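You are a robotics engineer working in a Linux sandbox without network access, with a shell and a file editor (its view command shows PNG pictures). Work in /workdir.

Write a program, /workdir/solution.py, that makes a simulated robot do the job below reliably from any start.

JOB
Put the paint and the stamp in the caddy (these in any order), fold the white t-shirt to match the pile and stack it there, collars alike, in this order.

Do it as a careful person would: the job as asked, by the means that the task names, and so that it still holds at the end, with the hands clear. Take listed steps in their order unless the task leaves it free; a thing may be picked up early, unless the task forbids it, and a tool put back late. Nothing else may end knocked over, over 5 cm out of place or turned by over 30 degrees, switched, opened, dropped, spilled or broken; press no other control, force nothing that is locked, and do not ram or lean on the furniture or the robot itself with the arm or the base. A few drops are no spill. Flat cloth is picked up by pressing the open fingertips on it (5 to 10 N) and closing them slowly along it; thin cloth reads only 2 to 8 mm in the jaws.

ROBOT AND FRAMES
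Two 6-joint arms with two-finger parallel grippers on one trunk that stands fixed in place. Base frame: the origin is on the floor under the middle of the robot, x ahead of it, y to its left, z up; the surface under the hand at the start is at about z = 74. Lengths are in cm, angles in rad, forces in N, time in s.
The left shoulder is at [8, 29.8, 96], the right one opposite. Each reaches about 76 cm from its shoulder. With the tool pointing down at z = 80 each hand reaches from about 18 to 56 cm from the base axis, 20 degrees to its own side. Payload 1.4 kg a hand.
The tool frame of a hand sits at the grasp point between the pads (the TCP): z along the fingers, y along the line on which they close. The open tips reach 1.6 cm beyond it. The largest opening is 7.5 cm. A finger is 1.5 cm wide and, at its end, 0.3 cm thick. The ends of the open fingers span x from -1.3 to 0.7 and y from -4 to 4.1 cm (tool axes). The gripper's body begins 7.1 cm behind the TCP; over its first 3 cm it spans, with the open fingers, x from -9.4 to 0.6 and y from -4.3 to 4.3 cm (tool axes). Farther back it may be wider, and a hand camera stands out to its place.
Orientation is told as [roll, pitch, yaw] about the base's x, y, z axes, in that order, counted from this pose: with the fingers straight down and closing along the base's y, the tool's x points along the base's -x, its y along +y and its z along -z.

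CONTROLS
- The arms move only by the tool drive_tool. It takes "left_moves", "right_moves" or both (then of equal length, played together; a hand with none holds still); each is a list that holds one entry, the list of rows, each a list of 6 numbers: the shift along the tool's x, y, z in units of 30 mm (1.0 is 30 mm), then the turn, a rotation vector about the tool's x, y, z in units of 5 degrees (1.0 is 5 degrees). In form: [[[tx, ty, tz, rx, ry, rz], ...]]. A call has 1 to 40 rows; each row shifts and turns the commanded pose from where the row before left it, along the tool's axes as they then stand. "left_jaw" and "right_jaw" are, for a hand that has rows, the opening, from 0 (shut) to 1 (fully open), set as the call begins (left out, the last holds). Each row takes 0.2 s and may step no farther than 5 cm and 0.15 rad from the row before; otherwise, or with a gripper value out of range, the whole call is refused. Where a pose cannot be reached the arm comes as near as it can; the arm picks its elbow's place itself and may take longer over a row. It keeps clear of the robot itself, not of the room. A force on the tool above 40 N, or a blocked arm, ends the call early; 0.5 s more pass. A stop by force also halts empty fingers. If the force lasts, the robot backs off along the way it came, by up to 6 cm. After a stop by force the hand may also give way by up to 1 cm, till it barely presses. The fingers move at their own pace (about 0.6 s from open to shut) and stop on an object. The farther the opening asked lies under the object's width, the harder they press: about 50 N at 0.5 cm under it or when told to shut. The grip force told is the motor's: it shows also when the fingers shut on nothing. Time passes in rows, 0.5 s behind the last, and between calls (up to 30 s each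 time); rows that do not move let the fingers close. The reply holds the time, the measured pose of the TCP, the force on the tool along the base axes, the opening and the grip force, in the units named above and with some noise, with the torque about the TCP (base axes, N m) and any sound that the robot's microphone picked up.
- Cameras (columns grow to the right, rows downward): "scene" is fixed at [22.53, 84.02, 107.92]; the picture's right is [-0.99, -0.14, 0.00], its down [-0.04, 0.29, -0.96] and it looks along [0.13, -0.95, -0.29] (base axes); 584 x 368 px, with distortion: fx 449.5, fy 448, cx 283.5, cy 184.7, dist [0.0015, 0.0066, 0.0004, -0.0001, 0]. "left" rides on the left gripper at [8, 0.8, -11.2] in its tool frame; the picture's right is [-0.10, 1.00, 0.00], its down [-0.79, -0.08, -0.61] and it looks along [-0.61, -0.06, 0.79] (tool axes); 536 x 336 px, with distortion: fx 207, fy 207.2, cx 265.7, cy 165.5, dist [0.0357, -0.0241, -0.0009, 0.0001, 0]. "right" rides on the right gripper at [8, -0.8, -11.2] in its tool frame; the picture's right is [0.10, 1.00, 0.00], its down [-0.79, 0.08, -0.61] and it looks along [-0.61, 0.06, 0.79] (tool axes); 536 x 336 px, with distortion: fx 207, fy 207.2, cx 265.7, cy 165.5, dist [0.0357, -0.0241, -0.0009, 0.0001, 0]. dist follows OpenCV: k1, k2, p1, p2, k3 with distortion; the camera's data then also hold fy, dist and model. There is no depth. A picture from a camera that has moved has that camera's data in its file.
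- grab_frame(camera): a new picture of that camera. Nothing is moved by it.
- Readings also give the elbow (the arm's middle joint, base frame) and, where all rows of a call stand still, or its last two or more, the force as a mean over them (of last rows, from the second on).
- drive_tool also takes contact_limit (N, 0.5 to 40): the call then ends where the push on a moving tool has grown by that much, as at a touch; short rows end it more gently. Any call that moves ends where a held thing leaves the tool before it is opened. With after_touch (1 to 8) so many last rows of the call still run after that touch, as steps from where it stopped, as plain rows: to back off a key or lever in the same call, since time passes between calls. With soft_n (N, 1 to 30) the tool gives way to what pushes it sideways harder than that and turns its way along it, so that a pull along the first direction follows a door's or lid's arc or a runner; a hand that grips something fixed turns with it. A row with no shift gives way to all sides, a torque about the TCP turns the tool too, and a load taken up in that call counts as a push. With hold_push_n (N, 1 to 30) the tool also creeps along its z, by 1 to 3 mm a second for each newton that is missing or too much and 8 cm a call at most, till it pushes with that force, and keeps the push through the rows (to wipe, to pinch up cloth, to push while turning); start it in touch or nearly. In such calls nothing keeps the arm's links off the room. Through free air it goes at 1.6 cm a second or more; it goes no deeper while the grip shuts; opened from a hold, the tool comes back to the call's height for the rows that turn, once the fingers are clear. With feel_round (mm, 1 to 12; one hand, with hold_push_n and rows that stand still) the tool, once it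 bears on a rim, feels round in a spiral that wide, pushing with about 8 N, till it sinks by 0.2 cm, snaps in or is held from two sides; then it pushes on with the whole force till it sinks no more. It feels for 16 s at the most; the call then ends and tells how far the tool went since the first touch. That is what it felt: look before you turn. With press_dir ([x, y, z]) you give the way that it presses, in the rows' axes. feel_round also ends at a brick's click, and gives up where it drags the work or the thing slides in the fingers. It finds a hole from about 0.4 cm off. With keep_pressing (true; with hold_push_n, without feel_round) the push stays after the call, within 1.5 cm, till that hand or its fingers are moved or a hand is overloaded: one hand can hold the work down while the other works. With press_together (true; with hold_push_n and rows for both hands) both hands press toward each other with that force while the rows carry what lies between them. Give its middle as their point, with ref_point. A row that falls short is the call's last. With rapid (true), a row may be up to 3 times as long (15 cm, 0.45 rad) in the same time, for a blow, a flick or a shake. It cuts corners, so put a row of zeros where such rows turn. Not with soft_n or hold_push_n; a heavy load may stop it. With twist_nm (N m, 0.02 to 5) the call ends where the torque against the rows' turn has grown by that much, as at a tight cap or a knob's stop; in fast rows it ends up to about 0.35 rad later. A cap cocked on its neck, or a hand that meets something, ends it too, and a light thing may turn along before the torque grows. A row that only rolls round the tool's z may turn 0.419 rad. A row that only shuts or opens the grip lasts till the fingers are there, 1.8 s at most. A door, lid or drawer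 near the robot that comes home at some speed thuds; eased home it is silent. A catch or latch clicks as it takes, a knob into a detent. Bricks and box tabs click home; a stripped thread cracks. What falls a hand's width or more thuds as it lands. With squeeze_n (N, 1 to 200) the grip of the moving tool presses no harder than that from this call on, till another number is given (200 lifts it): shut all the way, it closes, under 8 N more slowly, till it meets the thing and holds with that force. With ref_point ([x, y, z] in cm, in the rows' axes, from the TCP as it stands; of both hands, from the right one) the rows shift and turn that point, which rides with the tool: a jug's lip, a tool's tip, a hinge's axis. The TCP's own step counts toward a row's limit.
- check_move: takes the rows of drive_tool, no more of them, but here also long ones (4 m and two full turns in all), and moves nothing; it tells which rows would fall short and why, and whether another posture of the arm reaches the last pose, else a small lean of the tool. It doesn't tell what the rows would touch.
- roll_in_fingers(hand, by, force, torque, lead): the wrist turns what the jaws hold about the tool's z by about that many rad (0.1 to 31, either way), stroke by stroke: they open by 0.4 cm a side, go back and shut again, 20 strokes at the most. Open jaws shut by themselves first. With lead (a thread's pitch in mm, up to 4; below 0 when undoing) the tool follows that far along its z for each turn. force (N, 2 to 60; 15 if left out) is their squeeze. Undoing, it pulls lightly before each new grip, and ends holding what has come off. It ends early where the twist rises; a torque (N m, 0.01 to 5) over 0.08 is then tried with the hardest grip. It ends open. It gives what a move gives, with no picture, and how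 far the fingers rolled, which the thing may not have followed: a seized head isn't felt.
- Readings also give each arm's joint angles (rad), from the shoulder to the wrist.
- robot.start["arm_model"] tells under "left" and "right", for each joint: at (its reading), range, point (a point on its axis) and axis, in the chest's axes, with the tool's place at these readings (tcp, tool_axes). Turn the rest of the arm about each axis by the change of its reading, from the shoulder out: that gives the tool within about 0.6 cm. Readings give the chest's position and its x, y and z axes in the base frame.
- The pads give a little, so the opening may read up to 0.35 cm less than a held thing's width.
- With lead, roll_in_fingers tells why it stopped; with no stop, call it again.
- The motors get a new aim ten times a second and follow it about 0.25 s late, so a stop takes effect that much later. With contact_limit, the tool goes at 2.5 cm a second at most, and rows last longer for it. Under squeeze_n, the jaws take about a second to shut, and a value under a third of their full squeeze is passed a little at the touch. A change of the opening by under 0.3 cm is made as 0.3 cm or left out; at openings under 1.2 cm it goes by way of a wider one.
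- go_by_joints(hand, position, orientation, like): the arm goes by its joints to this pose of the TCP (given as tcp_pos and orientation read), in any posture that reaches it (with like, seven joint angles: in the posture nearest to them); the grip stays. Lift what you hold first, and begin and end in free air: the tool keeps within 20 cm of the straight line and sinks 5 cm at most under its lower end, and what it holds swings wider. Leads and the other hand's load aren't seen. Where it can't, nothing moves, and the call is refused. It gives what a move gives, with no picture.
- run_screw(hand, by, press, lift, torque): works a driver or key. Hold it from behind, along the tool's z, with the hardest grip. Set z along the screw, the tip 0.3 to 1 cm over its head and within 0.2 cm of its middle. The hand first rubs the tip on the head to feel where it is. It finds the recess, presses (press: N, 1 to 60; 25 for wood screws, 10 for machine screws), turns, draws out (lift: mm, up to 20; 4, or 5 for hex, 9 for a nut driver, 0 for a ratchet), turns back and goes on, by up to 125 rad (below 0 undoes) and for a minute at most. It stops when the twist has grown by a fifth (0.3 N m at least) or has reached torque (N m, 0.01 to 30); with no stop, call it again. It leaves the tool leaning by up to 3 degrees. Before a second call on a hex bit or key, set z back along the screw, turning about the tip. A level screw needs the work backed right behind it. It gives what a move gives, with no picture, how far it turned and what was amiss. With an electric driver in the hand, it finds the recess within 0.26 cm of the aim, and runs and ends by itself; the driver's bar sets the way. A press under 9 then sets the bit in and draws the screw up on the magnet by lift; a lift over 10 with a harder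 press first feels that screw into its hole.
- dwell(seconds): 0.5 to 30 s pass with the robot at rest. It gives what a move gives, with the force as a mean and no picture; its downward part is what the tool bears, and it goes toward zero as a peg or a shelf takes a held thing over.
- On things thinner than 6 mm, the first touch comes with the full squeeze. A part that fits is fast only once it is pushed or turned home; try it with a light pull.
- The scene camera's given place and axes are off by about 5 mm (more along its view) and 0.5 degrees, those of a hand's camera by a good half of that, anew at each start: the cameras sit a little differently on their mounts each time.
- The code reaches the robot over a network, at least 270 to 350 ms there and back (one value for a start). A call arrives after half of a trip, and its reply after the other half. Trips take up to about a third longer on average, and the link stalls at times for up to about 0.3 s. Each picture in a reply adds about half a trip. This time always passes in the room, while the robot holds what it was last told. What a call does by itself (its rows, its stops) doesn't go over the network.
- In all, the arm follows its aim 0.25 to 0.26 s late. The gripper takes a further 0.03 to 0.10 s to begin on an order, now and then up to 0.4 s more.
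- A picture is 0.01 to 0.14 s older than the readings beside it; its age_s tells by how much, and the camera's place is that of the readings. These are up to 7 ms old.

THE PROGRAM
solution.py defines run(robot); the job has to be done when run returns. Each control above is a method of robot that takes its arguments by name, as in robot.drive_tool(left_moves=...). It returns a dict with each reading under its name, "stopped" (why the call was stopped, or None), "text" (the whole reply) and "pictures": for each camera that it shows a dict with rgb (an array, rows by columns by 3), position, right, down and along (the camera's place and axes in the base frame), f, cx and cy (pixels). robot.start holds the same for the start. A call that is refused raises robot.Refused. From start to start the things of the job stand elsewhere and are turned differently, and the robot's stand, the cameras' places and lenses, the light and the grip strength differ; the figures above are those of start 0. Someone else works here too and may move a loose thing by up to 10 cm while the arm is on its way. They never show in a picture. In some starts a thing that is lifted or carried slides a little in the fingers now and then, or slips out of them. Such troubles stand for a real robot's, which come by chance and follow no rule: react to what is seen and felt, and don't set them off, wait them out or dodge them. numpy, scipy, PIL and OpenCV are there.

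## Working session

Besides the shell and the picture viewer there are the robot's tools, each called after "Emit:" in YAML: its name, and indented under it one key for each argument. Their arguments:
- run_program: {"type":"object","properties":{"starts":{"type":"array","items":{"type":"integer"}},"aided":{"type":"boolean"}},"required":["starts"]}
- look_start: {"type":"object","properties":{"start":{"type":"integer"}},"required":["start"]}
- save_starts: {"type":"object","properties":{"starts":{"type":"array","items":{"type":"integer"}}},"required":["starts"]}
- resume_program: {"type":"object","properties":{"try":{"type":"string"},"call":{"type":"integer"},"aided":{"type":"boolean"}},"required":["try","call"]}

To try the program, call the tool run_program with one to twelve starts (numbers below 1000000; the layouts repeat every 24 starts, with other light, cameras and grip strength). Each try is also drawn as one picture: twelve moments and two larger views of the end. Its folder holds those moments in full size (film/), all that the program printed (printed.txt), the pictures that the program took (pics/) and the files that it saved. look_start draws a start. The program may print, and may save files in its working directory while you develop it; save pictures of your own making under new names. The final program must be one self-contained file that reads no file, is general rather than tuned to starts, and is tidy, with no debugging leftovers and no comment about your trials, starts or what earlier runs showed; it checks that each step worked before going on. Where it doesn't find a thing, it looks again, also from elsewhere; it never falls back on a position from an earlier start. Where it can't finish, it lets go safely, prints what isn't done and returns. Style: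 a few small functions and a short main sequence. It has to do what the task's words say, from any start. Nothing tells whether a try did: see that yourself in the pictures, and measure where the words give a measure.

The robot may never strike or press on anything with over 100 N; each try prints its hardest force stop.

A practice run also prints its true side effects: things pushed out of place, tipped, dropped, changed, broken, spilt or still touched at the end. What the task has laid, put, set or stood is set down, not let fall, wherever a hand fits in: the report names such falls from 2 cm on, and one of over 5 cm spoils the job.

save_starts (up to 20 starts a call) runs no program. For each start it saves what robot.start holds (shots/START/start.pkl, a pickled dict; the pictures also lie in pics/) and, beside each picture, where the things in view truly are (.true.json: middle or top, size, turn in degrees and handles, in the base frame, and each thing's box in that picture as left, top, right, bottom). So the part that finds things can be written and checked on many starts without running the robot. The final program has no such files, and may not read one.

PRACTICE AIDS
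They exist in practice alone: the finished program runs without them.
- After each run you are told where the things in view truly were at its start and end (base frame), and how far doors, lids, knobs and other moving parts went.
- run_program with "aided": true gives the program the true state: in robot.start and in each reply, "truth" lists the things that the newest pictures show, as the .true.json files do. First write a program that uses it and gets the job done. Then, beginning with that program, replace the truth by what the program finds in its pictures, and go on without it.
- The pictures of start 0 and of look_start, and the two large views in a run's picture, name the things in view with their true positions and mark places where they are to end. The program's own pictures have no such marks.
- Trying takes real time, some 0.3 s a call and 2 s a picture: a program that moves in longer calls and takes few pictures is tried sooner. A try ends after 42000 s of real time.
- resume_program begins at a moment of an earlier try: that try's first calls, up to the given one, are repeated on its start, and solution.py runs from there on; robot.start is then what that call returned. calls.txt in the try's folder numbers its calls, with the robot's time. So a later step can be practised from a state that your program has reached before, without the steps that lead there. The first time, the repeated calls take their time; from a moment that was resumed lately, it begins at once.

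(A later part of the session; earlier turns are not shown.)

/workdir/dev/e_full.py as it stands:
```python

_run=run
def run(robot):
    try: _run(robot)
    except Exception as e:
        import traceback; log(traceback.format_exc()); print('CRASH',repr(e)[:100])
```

View /workdir/runs/036_start75/film.png

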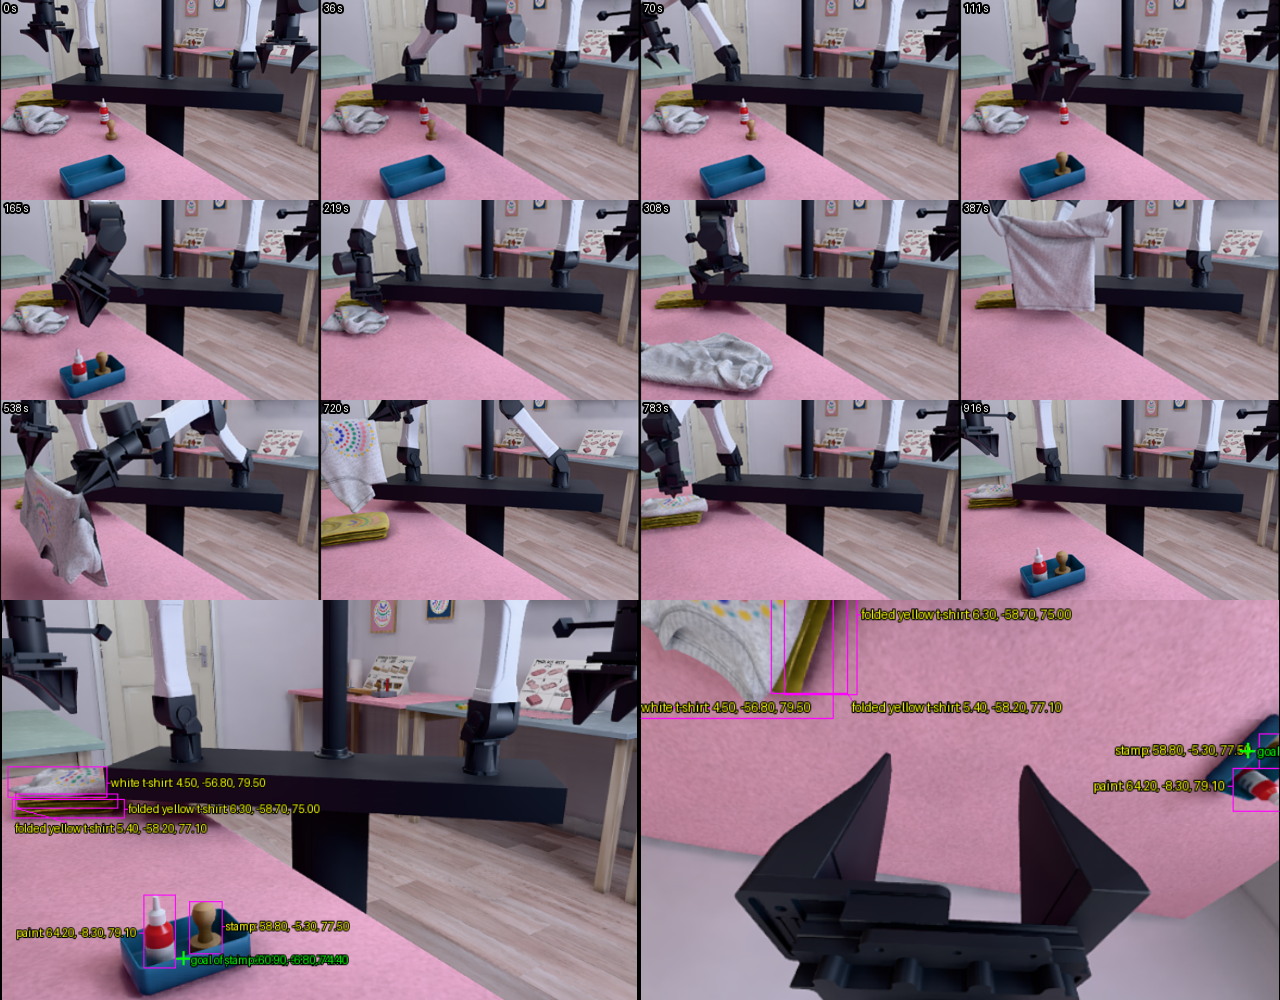

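```bash
cd /workdir/dev; wc -l p?_*.py x*.py e_full.py devtools.py; cat build.sh; cat p1_geom.py p2_vision.py
```

```text
   143 p1_geom.py
   255 p2_vision.py
   253 p3_rig.py
    30 p4_survey.py
   157 p5_things.py
   154 p6_stow.py
   163 p7_cloth.py
   118 p8_shirt.py
   194 p9_plan.py
   158 pa_move.py
   277 pb_fold.py
    51 pc_main.py
     2 x0_begin.py
    27 x1_util.py
     0 x2_fold.py
     6 e_full.py
    92 devtools.py
  2080 total
#!/bin/bash
cd /workdir/dev; cat p?_*.py devtools.py x0_begin.py x1_util.py x2_fold.py > core.py; cat core.py ${1:-/dev/null} > ../solution.py; python3 -m py_compile ../solution.py
"""Put the paint and the stamp in the caddy, then fold the white t-shirt and stack it on the pile.

Lengths are in cm.  "World" poses lie in a frame that is calibrated on the grain of the table;
"read" poses are those that the robot reports and is steered by.
"""
from contextlib import contextmanager, suppress
from itertools import permutations, product

import cv2
import numpy as np
from scipy import ndimage
from scipy.optimize import least_squares, minimize
from scipy.spatial import cKDTree
from scipy.spatial.distance import cdist
from scipy.spatial.transform import Rotation

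HANDS = ("left", "right")
TABLE = 74.0
UP = np.array([0.0, 0.0, 1.0])


class Failed(Exception):
    """A step that could not be done."""


class Missed(Exception):
    """A go at something that went wrong and may be repeated."""


# ---------------------------------------------------------------- geometry and the arms

BASE = {"left": np.array([6.0, 30.0, 96.0]), "right": np.array([6.0, -30.0, 96.0])}
UPPER, FORE, WRIST, KINK = 26.4, 25.22, 7.39, 0.2403
TOOL = np.array([4.39, 0.0, 16.65])
DOWN = np.diag([-1.0, 1.0, -1.0])
TIP = 1.6


def other(hand):
    return HANDS[hand == "left"]


def unit(v):
    return np.asarray(v, float) / (np.linalg.norm(v) + 1e-12)


def way(angle):
    return np.array([np.cos(angle), np.sin(angle)])


def heading(v):
    return float(np.arctan2(v[1], v[0]))


def perp(v):
    return np.array([-v[1], v[0]])


def wrap(angle):
    return (angle + np.pi) % (2 * np.pi) - np.pi


def at(xy, height):
    return np.array([xy[0], xy[1], TABLE + height])


def turn(vector):
    return cv2.Rodrigues(np.asarray(vector, float))[0]


class Site:
    """A frame on the table, or an array of them."""

    def __init__(self, origin, angle):
        self.origin, self.angle = np.asarray(origin, float), angle
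        self.ahead = np.stack([np.cos(angle), np.sin(angle)], -1)
        self.aside = self.ahead[..., ::-1] * [-1, 1]

    def __call__(self, ahead, aside):
        return self.origin + ahead * self.ahead + aside * self.aside

    def __getitem__(self, index):
        return Site(self.origin[index], self.angle[index])

    def local(self, xy):
        return np.stack([(xy - self.origin) @ self.ahead, (xy - self.origin) @ self.aside], -1)

    def ends(self, ahead, half):
        """Places for both hands on a line across it: the left one `half` to the side, the right one opposite."""
        return {"left": self(ahead, half), "right": self(ahead, -half)}


def azimuth(hand, p):
    p = np.asarray(p)
    return np.arctan2(p[..., 1] - BASE[hand][1], p[..., 0] - BASE[hand][0])


def attitude(yaw, tilt=0.0, toward=None):
    """Tool axes: fingers down and turned by yaw, their tips swung by tilt toward a heading."""
    axis = -perp(way(yaw if toward is None else toward))
    return turn(np.r_[axis, 0] * tilt) @ turn(UP * yaw) @ DOWN


def joints(hand, p, R):
    """The joint angles of a pose, and how far inside their ranges they lie."""
    w = p - R @ TOOL - BASE[hand]
    swing = heading(w)
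    M = turn(-UP * swing) @ R
    side, pitch = np.arcsin(np.clip(M[1, 2], -1, 1)), np.arctan2(M[0, 2], -M[2, 2])
    r, h = np.hypot(w[0], w[1]) - 2 - WRIST * np.sin(pitch), w[2] + WRIST * np.cos(pitch)
    span = np.hypot(r, h)
    bend = np.arccos(np.clip((span ** 2 - UPPER ** 2 - FORE ** 2) / (2 * UPPER * FORE), -1, 1))
    lift = np.arctan2(r, h) - np.arctan2(FORE * np.sin(bend), UPPER + FORE * np.cos(bend))
    nod = np.pi - pitch - lift - bend - KINK
    roll = heading(np.array([-np.cos(pitch), 0, -np.sin(pitch)]) @ M)
    room = min((UPPER + FORE - span) / 12, lift + 1.536, 2.059 - lift, 2.6 - bend,
               1.536 - abs(nod), 1.536 - abs(side), 2.059 - abs(roll))
    return np.array([swing, lift, bend, nod, side, roll]), room


def chain(hand, q):
    """Shoulder, elbow, wrist, hand and TCP of an arm, and the tool's axes."""
    swing, lift, bend, nod, side, roll = q
    pitch = np.pi - nod - lift - bend - KINK
    steps = [(2, np.pi / 2), (UPPER, lift), (FORE, lift + bend), (WRIST, np.pi - pitch)]
    Z = turn(UP * swing)
    points = BASE[hand] + np.cumsum([[n * np.sin(a), 0, n * np.cos(a)] for n, a in steps], 0) @ Z.T
    R = Z @ turn([0, -pitch, 0]) @ turn([side, 0, 0]) @ turn([0, 0, roll]) @ DOWN
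    return np.vstack([points, points[-1] + R @ TOOL]), R


# Expected sizes of an arm's errors: joint offsets, sag, shift of its base, camera mount.
ERROR_SIZE = np.array([.015, .01, .01, .06, .06, .06] + [.015, .015, .015, .01] + [2.5, 2.5, 1.]
                      + [.005] * 3 + [.25] * 3)


def corrected(hand, pose, error, q=None):
    """Where a read pose truly lies, given the arm's errors."""
    q = joints(hand, *pose)[0] if q is None else q
    fore, pitch = np.sin(q[1] + q[2]), np.sin(q[1] + q[2] + q[3] + KINK)
    sag = error[6:10] * [np.sin(q[1]) + 0.6 * fore, fore, pitch, np.sin(q[5])]
    (read, read_axes), (true, true_axes) = chain(hand, q), chain(hand, q + error[:6] + np.r_[0, sag, 0])
    return pose[0] + true[-1] - read[-1] + error[10:13], true_axes @ read_axes.T @ pose[1]


# ---------------------------------------------------------------- pictures

class View:
    """A picture of a hand camera, with the readings of both arms when it was taken."""

    def __init__(self, rig, hand, picture):
        self.rig, self.hand, self.lens = rig, hand, picture
        self.read = {h: rig.read(h) for h in HANDS}
        self.opening = rig.opening(hand)
        axes = np.column_stack([picture[k] for k in ("right", "down", "along")])
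        p, R = self.read[hand]
        self.mount = R.T @ (picture["position"] - p), R.T @ axes
        self.q = joints(hand, p, R)[0]
        rgb = np.asarray(picture["rgb"], np.float32) + 4
        self.shade = np.log(rgb.mean(2))
        self.rgb = cv2.GaussianBlur(rgb, (0, 0), 0.8)
        self.clear = self.unhidden()
        self.known_hues = None

    def camera(self, error=None):
        error = self.rig.error[self.hand] if error is None else error
        p, R = corrected(self.hand, self.read[self.hand], error, self.q)
        return p + R @ (self.mount[0] + error[16:]), R @ turn(error[13:16]) @ self.mount[1]

    def pixels(self, points, camera=None, kind=np.float32):
        """Columns and rows at which points appear; far outside the picture if they don't."""
        p, R = camera or self.camera()
        c = (points - p) @ R
        x, y = (c[..., i] / np.maximum(c[..., 2], 1e-3) for i in (0, 1))
        k1, k2, p1, p2, k3 = self.lens["dist"]
        r2 = np.minimum(x * x + y * y, 3.0)
        bulge = 1 + r2 * (k1 + r2 * (k2 + r2 * k3))
        u = self.lens["f"] * (x * bulge + 2 * p1 * x * y + p2 * (r2 + 2 * x * x)) + self.lens["cx"]
        v = self.lens["fy"] * (y * bulge + 2 * p2 * x * y + p1 * (r2 + 2 * y * y)) + self.lens["cy"]
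        return [np.clip(np.where(c[..., 2] > 0.5, w, -999), -999, 1999).astype(kind) for w in (u, v)]

    def unhidden(self):
        """The pixels that show neither this hand's gripper, nor either arm, nor their shelf."""
        clear = np.ones(self.shade.shape, np.uint8)
        half = self.opening / 2
        solids = [[(x, s * (half + y), z) for x, y, z in
                   [(1, -.3, 2), (-1.6, -.3, 2), (1, .7, 2), (-1.6, .7, 2), (1.2, -.3, -7.5), (1.2, 3.6, -6.4),
                    (-9.6, -.3, -6.4), (-9.6, 3.6, -6.4)]] for s in (-1, 1)]
        solids.append([(x, y, z) for x in (1.2, -9.6) for y in (-5.4, 5.4) for z in (-6.6, -14)])
        for solid in solids:
            outline = np.column_stack(self.pixels(np.array(solid), self.mount))
            cv2.fillConvexPoly(clear, cv2.convexHull(outline.astype(np.int32)), 0)
        camera = self.camera()
        shelf = np.stack(np.meshgrid(np.linspace(-10, 16.3, 14), np.linspace(-44, 44, 45), [79.5, 86]), -1)
        outline = np.column_stack(self.pixels(shelf.reshape(-1, 3), camera))
        outline = outline[(np.abs(outline - [268, 168]) < [480, 400]).all(1)]
        if len(outline) > 2:
            cv2.fillConvexPoly(clear, cv2.convexHull(outline.astype(np.int32)), 0)
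        for hand in HANDS:
            links, R = chain(hand, joints(hand, *self.read[hand])[0])
            links = np.vstack([BASE[hand] - 10 * UP, links[:-1], links[-1] - R @ [3, 0, 4]])
            links = links[:3] if hand == self.hand else links
            for ball in np.linspace(links[:-1], links[1:], 8).reshape(-1, 3):
                depth = (ball - camera[0]) @ camera[1][:, 2]
                if depth > 7:
                    u, v = self.pixels(ball, camera)
                    stretch = np.linalg.norm(ball - camera[0]) / depth
                    cv2.circle(clear, (int(u), int(v)), int(6.5 * self.lens["f"] * min(stretch, 2) / depth), 0, -1)
        return cv2.erode(clear, np.ones((7, 7), np.uint8), borderValue=0)

    def hues(self, cast=None):
        """Log red/green, log blue/green and log brightness, all counted from the table's."""
        if cast is None and self.known_hues is not None:
            return self.known_hues
        red, green, blue = np.log(self.rgb).transpose(2, 0, 1)
        hues = np.dstack([red - green, blue - green, np.log(self.rgb.max(2))])
        hues[..., :2] -= self.rig.cast[self.hand] if cast is None else cast
        table = hues[(np.abs(hues[..., :2]).max(-1) < 0.06) & (hues[..., 2] > 4.3), 2]
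        hues[..., 2] -= np.median(table) if len(table) > 2000 else 5.2
        self.known_hues = hues if cast is None else None
        return hues

    def sample(self, image, points, camera=None):
        return cv2.remap(image.astype(np.float32), *self.pixels(points, camera), cv2.INTER_LINEAR)


def bare(hues):
    red, blue, light = np.moveaxis(hues, -1, 0)
    return (red > -0.13) & (red < 0.3) & (abs(blue - 0.33 * red) < 0.075) & (light > -1.2)


def white(hues):
    red, blue, light = np.moveaxis(hues, -1, 0)
    return (red < -0.17) & (red > -0.55) & (abs(blue + 0.09) < 0.12) & (light > -1.1)


def yellow(hues):
    red, blue, light = np.moveaxis(hues, -1, 0)
    return (blue < -0.45) & (red < -0.28 - 0.2 * blue) & (light > -1.6)


def teal(hues):
    red, blue, light = np.moveaxis(hues, -1, 0)
    return (red < -0.75) & (blue > -0.1) & (light > -1.8)


def scarlet(hues):
    red, blue, light = np.moveaxis(hues, -1, 0)
    return (red > 0.5) & (blue < 0.55) & (light > -0.7)


def wooden(hues):
    red, blue, light = np.moveaxis(hues, -1, 0)
    return (blue < -0.24) & (red > -0.28 - 0.2 * blue) & (red < 0.45) & (light > -1.1)


def colour_cast(views):
    """The table's hue in a camera: the reddest of the commonest hues."""
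    hues = np.vstack([v.hues(cast=0.0)[(v.clear > 0) & (v.rgb.max(2) > 66)] for v in views])
    edges = np.arange(-0.8, 1.2, 0.02)
    count = ndimage.gaussian_filter(np.histogram2d(hues[:, 0], hues[:, 1], (edges, edges))[0], 1)
    peaks = np.argwhere((count == ndimage.maximum_filter(count, 7)) & (count > 0.15 * count.max()))
    return edges[peaks[np.argmax(peaks.sum(1))]] + 0.01


class Grid:
    """A raster on the table: rows run along x, columns along y."""

    def __init__(self, low, high, cell):
        self.low, self.cell = np.asarray(low, float), cell
        axes = [np.arange(a, b, cell) for a, b in zip(low, high)]
        self.xy = np.stack(np.meshgrid(*axes, indexing="ij"), -1)

    def points(self, height=0.0):
        return np.dstack([self.xy, np.full(self.xy.shape[:2], TABLE + height)])

    def place(self, index):
        return self.low + np.asarray(index) * self.cell

    def value(self, image, xy):
        index = np.moveaxis((np.asarray(xy, float) - self.low) / self.cell, -1, 0)
        flat = ndimage.map_coordinates(image.astype(np.float32), index.reshape(2, -1), order=1)
        return flat.reshape(index.shape[1:])

    def disc(self, radius):
        size = 2 * int(round(radius / self.cell)) + 1
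        return cv2.getStructuringElement(cv2.MORPH_ELLIPSE, (size, size))

    def opened(self, mask, radius):
        return cv2.morphologyEx(mask.astype(np.uint8), cv2.MORPH_OPEN, self.disc(radius)) > 0

    def closed(self, mask, radius):
        return cv2.morphologyEx(mask.astype(np.uint8), cv2.MORPH_CLOSE, self.disc(radius)) > 0

    def distance(self, mask):
        """Distance to the outline of a mask: negative inside it."""
        return (ndimage.distance_transform_edt(~mask) - ndimage.distance_transform_edt(mask)) * self.cell


def largest(mask):
    labels, count = ndimage.label(mask)
    return labels == 1 + np.argmax(np.bincount(labels.ravel())[1:]) if count else mask


def convex(mask):
    corners = [cv2.convexHull(np.argwhere(mask)[:, ::-1].astype(np.int32))] if mask.any() else []
    return cv2.fillPoly(np.zeros(mask.shape, np.uint8), corners, 1) > 0


def from_above(views, grid, height):
    """The hues on a level plane, each from the view that shows it best, and how well (0: not at all)."""
    points = grid.points(height)
    best, hues = np.zeros(points.shape[:2], np.float32), np.zeros(points.shape, np.float32)
    for view in views:
        camera = view.camera()
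        ray = points - camera[0]
        worth = (view.sample(view.clear, points, camera) > 0.99) * ray[..., 2] ** 2 / (ray ** 2).sum(-1) ** 1.5
        seen = view.sample(view.hues(), points, camera)
        better = (worth > best) & (seen[..., 2] > -1.8)
        hues[better], best[better] = seen[better], worth[better]
    return hues, best


def printed(grid, hues, cloth):
    """The places well inside a piece of cloth whose hue isn't the cloth's own."""
    inner = grid.distance(cloth) < -1.3
    plain = np.median(hues[inner], 0) if inner.any() else np.zeros(3)
    return grid.xy[inner & (np.linalg.norm((hues - plain)[..., :2], axis=-1) > 0.25) & (hues[..., 2] > -1.1)]


# ---------------------------------------------------------------- calibration on the table's grain

def grain(view, grid):
    """The table's fine grain as a view shows it from above, and where it does."""
    points, camera = grid.points(), view.camera()
    usable = cv2.erode((bare(view.hues()) & (view.clear > 0)).astype(np.uint8), np.ones((5, 5), np.uint8))
    steep = np.linalg.norm(points - camera[0], axis=-1) < 2.2 * (camera[0][2] - TABLE)
    mask = ((view.sample(usable, points, camera) > 0.99) & steep).astype(np.float32)

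    def mean(image, sigma):
        return cv2.GaussianBlur(image * mask, (0, 0), sigma) / (cv2.GaussianBlur(mask, (0, 0), sigma) + 1e-3)

    shade = view.sample(view.shade, points, camera)
    fine = cv2.GaussianBlur((shade - mean(shade, 3)) * mask, (0, 0), 0.7)
    return fine / (np.sqrt(mean(fine ** 2, 6)) + 1e-3) * mask, cv2.blur(mask, (25, 25))


def matches(first, second, search):
    """Raster places of patches of grain in one view, and where they lie in another."""
    (a, a_cover), (b, b_cover), half = first, second, 12
    found = []
    for i, j in np.argwhere((a_cover[::16, ::16] > 0.95) & (b_cover[::16, ::16] > 0.7)) * 16:
        reach = half + search
        if min(i, j, a.shape[0] - 1 - i, a.shape[1] - 1 - j) < reach:
            continue
        fit = cv2.matchTemplate(b[i - reach:i + reach + 1, j - reach:j + reach + 1],
                                a[i - half:i + half + 1, j - half:j + half + 1], cv2.TM_CCORR)
        r, c = np.unravel_index(np.argmax(fit), fit.shape)
        if 0 < min(r, c) and max(r, c) < 2 * search and fit[r, c] > 0.3 * (2 * half + 1) ** 2:
            peak = [(up - down) / (2 * (2 * fit[r, c] - up - down))
                    for down, up in (fit[[r - 1, r + 1], c], fit[r, [c - 1, c + 1]])]
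            found.append([i, j, i + r - search + peak[0], j + c - search + peak[1]])
    found = np.array(found).reshape(-1, 4)
    if len(found) < 9:
        return found[:0]
    agreed = cv2.findHomography(found[:, :2], found[:, 2:], cv2.RANSAC, 1.2)[1].ravel() > 0
    return found[agreed] if agreed.sum() >= 9 else found[:0]


def calibrate(rig, views, search):
    """Fit the errors of both arms so that all views agree on the grain; return what is left over."""
    grid = Grid((-5, -90), (95, 70), 0.25)
    grains, cameras = [grain(v, grid) for v in views], [v.camera() for v in views]
    pairs, rays = [], []
    for i in range(len(views)):
        for j in range(i):
            found = matches(grains[i], grains[j], int(search / grid.cell))
            for match in found[::max(1, len(found) // 12)]:
                pairs.append((i, j))
                rays.append([(at(grid.place(index), 0) - cameras[k][0]) @ cameras[k][1]
                             for k, index in ((i, match[:2]), (j, match[2:]))])
    pairs, rays = np.array(pairs).reshape(-1, 2), np.array(rays)
    sides = np.array([HANDS.index(v.hand) for v in views])
    if len(pairs) < 100 or np.count_nonzero(sides[pairs[:, 0]] != sides[pairs[:, 1]]) < 20:
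        return np.inf

    def misfit(x):
        errors = dict(zip(HANDS, x.reshape(2, -1) * ERROR_SIZE))
        p, R = map(np.array, zip(*[v.camera(errors[v.hand]) for v in views]))
        d = np.einsum("nkij,nkj->nki", R[pairs], rays)
        spots = p[pairs][..., :2] + d[..., :2] * ((TABLE - p[pairs][..., 2]) / d[..., 2])[..., None]
        rest = [corrected(h, (BASE[h] + [35, 0, -12], DOWN), errors[h])[0] - BASE[h] - [35, 0, -12] for h in HANDS]
        return np.r_[(spots[:, 0] - spots[:, 1]).ravel() / 0.5, x, np.ravel(rest) / 0.5]

    x = np.concatenate([rig.error[h] / ERROR_SIZE for h in HANDS])
    fit = least_squares(misfit, x, loss="soft_l1", max_nfev=15)
    rig.error = dict(zip(HANDS, fit.x.reshape(2, -1) * ERROR_SIZE))
    return 0.5 * np.median(np.linalg.norm(fit.fun[:2 * len(pairs)].reshape(-1, 2), axis=1))
```

```bash
cd /workdir/dev; cat p3_rig.py
```

```text
# ---------------------------------------------------------------- moving

# Balls (x, y, z, radius) that cover the parts of an arm, each in the axes of its part.
LINKS = [np.linspace([0, 0, 6, 5.2], [0, 0, 28, 5.2], 5),
         np.vstack([np.linspace([-7.5, 0, 2.5, 4.6], [0.8, 0, 24, 4.0], 7)]
                   + [np.linspace([-4.8, y, 1.2, 2.7], [-2.1, y / 4, 11.3, 2.7], 4) for y in (-8, 8)]),
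         np.array([(0, -1.1, 1, 4), (0, 1.1, 1, 4), (-6.3, 0, 5, 3.4), (-6.7, 0, 7.8, 3.4)])]
PALM = np.array([(-4.4, 0, z, 3.1) for z in (-19.6, -15.5, -11.5)] + [(8.4, 0, -12, 1.8), (4, 0, -12.5, 1.3)]
                + [(x, y, -6.9, 1.5) for x in (-8.2, -1.6) for y in (-5.1, -1.7, 1.7, 5.1)])
FINGER = np.array([(-0.2, 0.3, 1.2, 0.9), (-1.8, 0.4, -1.2, 1.3), (-4.5, 0.8, -3.3, 1.3), (-7.8, 1.2, -5.2, 1.2),
                   (-0.4, 1.4, -4.6, 1.4)])


def arm_balls(hand, pose, opening):
    """The balls of an arm at a pose: those of its links, of its palm, and last those of its fingers."""
    q = joints(hand, *pose)[0]
    finger = FINGER + [0, opening / 2, 0, 0]
    frames = [turn(UP * q[0]) @ turn([0, angle, 0]) for angle in (q[1], q[1] + q[2], q[1:4].sum() + KINK)] + [pose[1]]
    parts = LINKS + [np.vstack([PALM, finger, finger * [1, -1, 1, 1]])]
    return np.vstack([np.column_stack([origin + balls[:, :3] @ axes.T, balls[:, 3]])
                      for origin, axes, balls in zip([*chain(hand, q)[0][:3], pose[0]], frames, parts)])


class Rig:
    """The robot, steered by world poses: pairs of a TCP and the tool's axes."""

    def __init__(self, robot):
        self.robot, self.now = robot, robot.start
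        self.error = {h: np.zeros(len(ERROR_SIZE)) for h in HANDS}
        self.cast = {h: np.zeros(2) for h in HANDS}
        self.aim = {h: self.read(h) for h in HANDS}
        self.table, self.things, self.obstacles = None, {}, {}
        self.heap, self.shirt, self.cuffs = None, None, None
        self.mounts = {h: View(self, h, robot.start["pictures"][h]).mount[0] for h in HANDS}

    def note(self, thing):
        self.things[thing.kind], self.obstacles[thing.kind.name] = thing, thing.posts()
        return thing

    @contextmanager
    def ignoring(self, *names):
        """Leave some obstacles out of account for a while."""
        hidden = {name: self.obstacles.pop(name) for name in names if name in self.obstacles}
        try:
            yield
        finally:
            self.obstacles = hidden | self.obstacles

    @contextmanager
    def minding(self, cloth, height):
        """Count places that the shirt covers as an obstacle for a while."""
        self.obstacles["shirt"] = np.array([(*xy, 1.5, height) for xy in cloth])
        try:
            yield
        finally:
            del self.obstacles["shirt"]

    def read(self, hand):
        R = Rotation.from_euler("xyz", self.now[hand + "_orientation"]).as_matrix() @ DOWN
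        return np.array(self.now[hand + "_tcp_pos"], float), R

    def pose(self, hand):
        return corrected(hand, self.read(hand), self.error[hand])

    def opening(self, hand):
        return self.now[hand + "_opening"]

    def as_read(self, hand, pose):
        p, R = pose
        for _ in range(3):
            q, Q = corrected(hand, (p, R), self.error[hand])
            p, R = p + pose[0] - q, pose[1] @ Q.T @ R
        return p, R

    def stance(self, hand, pose, opening):
        """The arm's balls at a pose, and its room: above zero where it's clear of its shelf, the table and the things."""
        p, R = corrected(hand, pose, self.error[hand])
        read = 2 * pose[0] - p, pose[1] @ R.T @ pose[1]
        room, balls = joints(hand, *read)[1], arm_balls(hand, read, opening)
        lower = balls[len(LINKS[0]):]
        gaps = np.linalg.norm(np.maximum(np.abs(lower[:, :3]) - [16.6, 43.7, 87], 0), axis=1)
        xy, height = (lower[:, :2] + pose[0][:2] - read[0][:2]), lower[:, 2] + pose[0][2] - read[0][2] - TABLE
        gaps = np.minimum(gaps, np.where((lower[:, :3] - read[0]) @ read[1][:, 2] < -4, height - 0.5, np.inf))
        for posts in self.obstacles.values():
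            aside = np.maximum(cdist(xy, posts[:, :2]) - posts[:, 2], 0)
            gaps = np.minimum(gaps, np.hypot(aside, np.maximum(height[:, None] - posts[:, 3], 0)).min(1) - 0.5)
        return min(room, (gaps - lower[:, 3] - 0.5).min() / 10), balls

    def room(self, hand, pose, opening=4.5):
        return self.stance(hand, pose, opening)[0]

    def look(self, hand):
        """A picture, taken again if the arm had not yet come to rest."""
        for _ in range(3):
            view = View(self, hand, self.robot.grab_frame(camera=hand)["pictures"][hand])
            if np.linalg.norm(view.mount[0] - self.mounts[hand]) < 0.3:
                break
            self.now = self.robot.dwell(seconds=0.5)
        return view

    def drive(self, paths, jaws=None, pressing=False, **options):
        """Play lists of read poses, one row for each; tell whether they ran to their end."""
        count = max(map(len, paths.values()))
        options.update({h + "_jaw": float(np.clip(width / 7.5, 0, 1)) for h, width in (jaws or {}).items()})
        for first in range(0, count, 40):
            for hand, path in paths.items():
                rows = []
                for k in range(first, min(first + 40, count)):
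                    (p, R), (q, Q) = self.aim[hand], path[min(k, len(path) - 1)]
                    spin = Rotation.from_matrix(R.T @ Q).as_rotvec(degrees=True)
                    rows.append(np.r_[R.T @ (q - p) / 3, spin / 5].tolist())
                    self.aim[hand] = q, Q
                options[hand + "_moves"] = [rows]
            self.now = self.robot.drive_tool(**options)
            whole = not self.now["stopped"] and "out of reach" not in self.now["text"]
            for hand in paths:
                if not whole or "hold_push_n" in options:
                    self.aim[hand] = self.read(hand)
                elif not pressing:
                    self.aim[hand] = between(self.aim[hand], self.read(hand), 0.4)
            if not whole:
                return False
        return True

    def move(self, goals, step=3.0, swing=0.12, hold=0, **options):
        """Take hands in step through their lists of world poses, along straight lines."""
        legs = {h: [self.aim[h]] + [self.as_read(h, pose) for pose in poses] for h, poses in goals.items()}
        paths = {h: [] for h in goals}
        for k in range(min(map(len, legs.values())) - 1):
            rows = max(rows_for(leg[k], leg[k + 1], step, swing) for leg in legs.values())
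            for hand, leg in legs.items():
                paths[hand] += [between(leg[k], leg[k + 1], (i + 1) / rows) for i in range(rows)]
        return self.drive({h: path + path[-1:] * hold for h, path in paths.items()}, **options)

    def travel(self, goals, height=13.0, **options):
        """Take empty hands to world poses by their joints, over whatever stands on the table."""
        paths = {}
        for hand, goal in goals.items():
            stops = [self.aim[hand], self.as_read(hand, goal)]
            for end, where in ((stops[0], 1), (stops[-1], -1)):
                if end[0][2] < TABLE + height and np.linalg.norm((stops[0][0] - stops[-1][0])[:2]) > 3:
                    stops.insert(where, raised(hand, end, TABLE + height))
            paths[hand] = sum((by_joints(hand, a, b) for a, b in zip(stops, stops[1:])), [])
        if len(paths) == 2:
            orders = [paths] + [{h: paths[h], other(h): [self.aim[other(h)]] * len(paths[h]) + paths[other(h)]} for h in HANDS]
            paths = min(orders, key=crowding)
        return self.drive(paths, **options)

    def settle(self, goals, within=0.25):
        """Make up for what friction holds the hands back by."""
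        for _ in range(2):
            off = {h: [goal] for h, goal in goals.items() if np.linalg.norm(self.pose(h)[0] - goal[0]) > within}
            if not off:
                return
            self.aim.update({h: self.read(h) for h in off})
            self.move(off)

    def grip(self, jaws, rows=3, **options):
        return self.drive({h: [self.aim[h]] * rows for h in jaws}, jaws, pressing=True, **options)


def gaps_between(left, right):
    """The gap between the two arms, for each set of balls of the left one and each of the right."""
    left, right = np.array(left), np.array(right)
    spans = cdist(left[..., :3].reshape(-1, 3), right[..., :3].reshape(-1, 3)).reshape(left.shape[:2] + right.shape[:2])
    return (spans - left[0, :, 3, None, None] - right[0, :, 3]).min((1, 3))


def apart(poses, opening=7.5):
    return gaps_between(*[[arm_balls(h, poses[h], opening)] for h in HANDS])[0, 0]


def crowding(paths):
    """By how much, summed over the rows of two paths, the arms come nearer to each other than is comfortable."""
    return sum(max(0, 7 - apart({h: path[min(k, len(path) - 1)] for h, path in paths.items()})) ** 2
               for k in range(max(map(len, paths.values()))))


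def choose(rig, options, opening):
    """From each hand's list of (cost, pose): the poses that are best together, and the least room they leave."""
    rooms, costs, balls, poses = [], [], [], []
    for hand in sorted(options):
        found = [(*rig.stance(hand, pose, opening), cost, pose) for cost, pose in options[hand]]
        found = sorted(found, key=lambda o: o[2] - min(o[0], 0.1))[:50]
        for column, values in zip((rooms, balls, costs, poses), zip(*found)):
            column.append(values)
    rooms, costs = list(np.meshgrid(*rooms, indexing="ij")), np.meshgrid(*costs, indexing="ij")
    if len(options) == 2:
        rooms.append((gaps_between(*balls) - 1) / 35)
    worth = np.minimum(rooms, 0.1).sum(0) + 3 * np.minimum(rooms, 0.02).sum(0) - np.sum(costs, 0)
    best = np.unravel_index(np.argmax(worth), worth.shape)
    return {h: found[k] for h, found, k in zip(sorted(options), poses, best)}, np.min(rooms, 0)[best]


def between(a, b, share):
    spin = Rotation.from_matrix(a[1].T @ b[1]).as_rotvec()
    return a[0] + share * (b[0] - a[0]), a[1] @ turn(share * spin)


def rows_for(a, b, step, swing):
    angle = Rotation.from_matrix(a[1].T @ b[1]).magnitude()
    return max(1, int(np.ceil(max(np.linalg.norm(b[0] - a[0]) / step, angle / swing))))


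def raised(hand, pose, z):
    """A pose straight above another, leaning outward as far as the arm needs for it."""
    p = np.array([*pose[0][:2], z])
    axis = np.r_[-perp(way(azimuth(hand, p))), 0]
    poses = [(p, turn(axis * lean) @ pose[1]) for lean in np.arange(0, 0.9, 0.05)]
    return next((pose for pose in poses if joints(hand, *pose)[1] > 0.03), poses[-1])


def by_joints(hand, a, b):
    """Rows from one pose to another along which the joints turn evenly."""
    qa, qb = joints(hand, *a)[0], joints(hand, *b)[0]
    if rows_for(a, b, 20, 0.5) == 1:
        rows = rows_for(a, b, 4, 0.14)
        return [between(a, b, (i + 1) / rows) for i in range(rows)]
    for rows in range(rows_for(a, b, 4.5, 0.14), 100):
        path = [a] + [(p[-1], R) for p, R in (chain(hand, q) for q in np.linspace(qa, qb, rows + 1)[1:-1])] + [b]
        path = [(np.array([*p[:2], max(p[2], min(a[0][2], b[0][2]))]), R) for p, R in path]
        counts = [rows_for(s, t, 4.8, 0.145) for s, t in zip(path, path[1:])]
        if max(counts[1:-1], default=1) == 1:
            break
    return [between(s, t, (i + 1) / count) for s, t, count in zip(path, path[1:], counts) for i in range(count)]


def outlook(hand, swing, radius, height, yaw=0.0, tilt=0.0):
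    """A pose given round an arm's base, in degrees that count toward the robot's middle."""
    swing, yaw = np.radians([swing, swing + yaw]) * (1 if hand == "right" else -1)
    return at(BASE[hand][:2] + radius * way(swing), height), attitude(yaw, np.radians(tilt), swing)


def vantage(rig, hand, xy, distance=32.0, twist=0.0):
    """The pose from which a hand's camera looks most steeply down on a place, or None."""
    bearing = azimuth(hand, xy)
    for tilt in np.arange(-0.3, 1.0, 0.08):
        for share in (1.0, 0.85):
            R = attitude(bearing + twist, tilt, bearing)
            p = at(xy, 0) - R @ (distance * share * np.array([-0.29, 0, 0.96]) + [8, 0, -11.2])
            if p[2] > TABLE + 12.5 and rig.room(hand, (p, R), 7.5) > 0.09:
                return p, R
    return None


def nearer(xy):
    return "left" if xy[1] > 0 else "right"


def parked(hand):
    return outlook(hand, -35, 24, 26)
```

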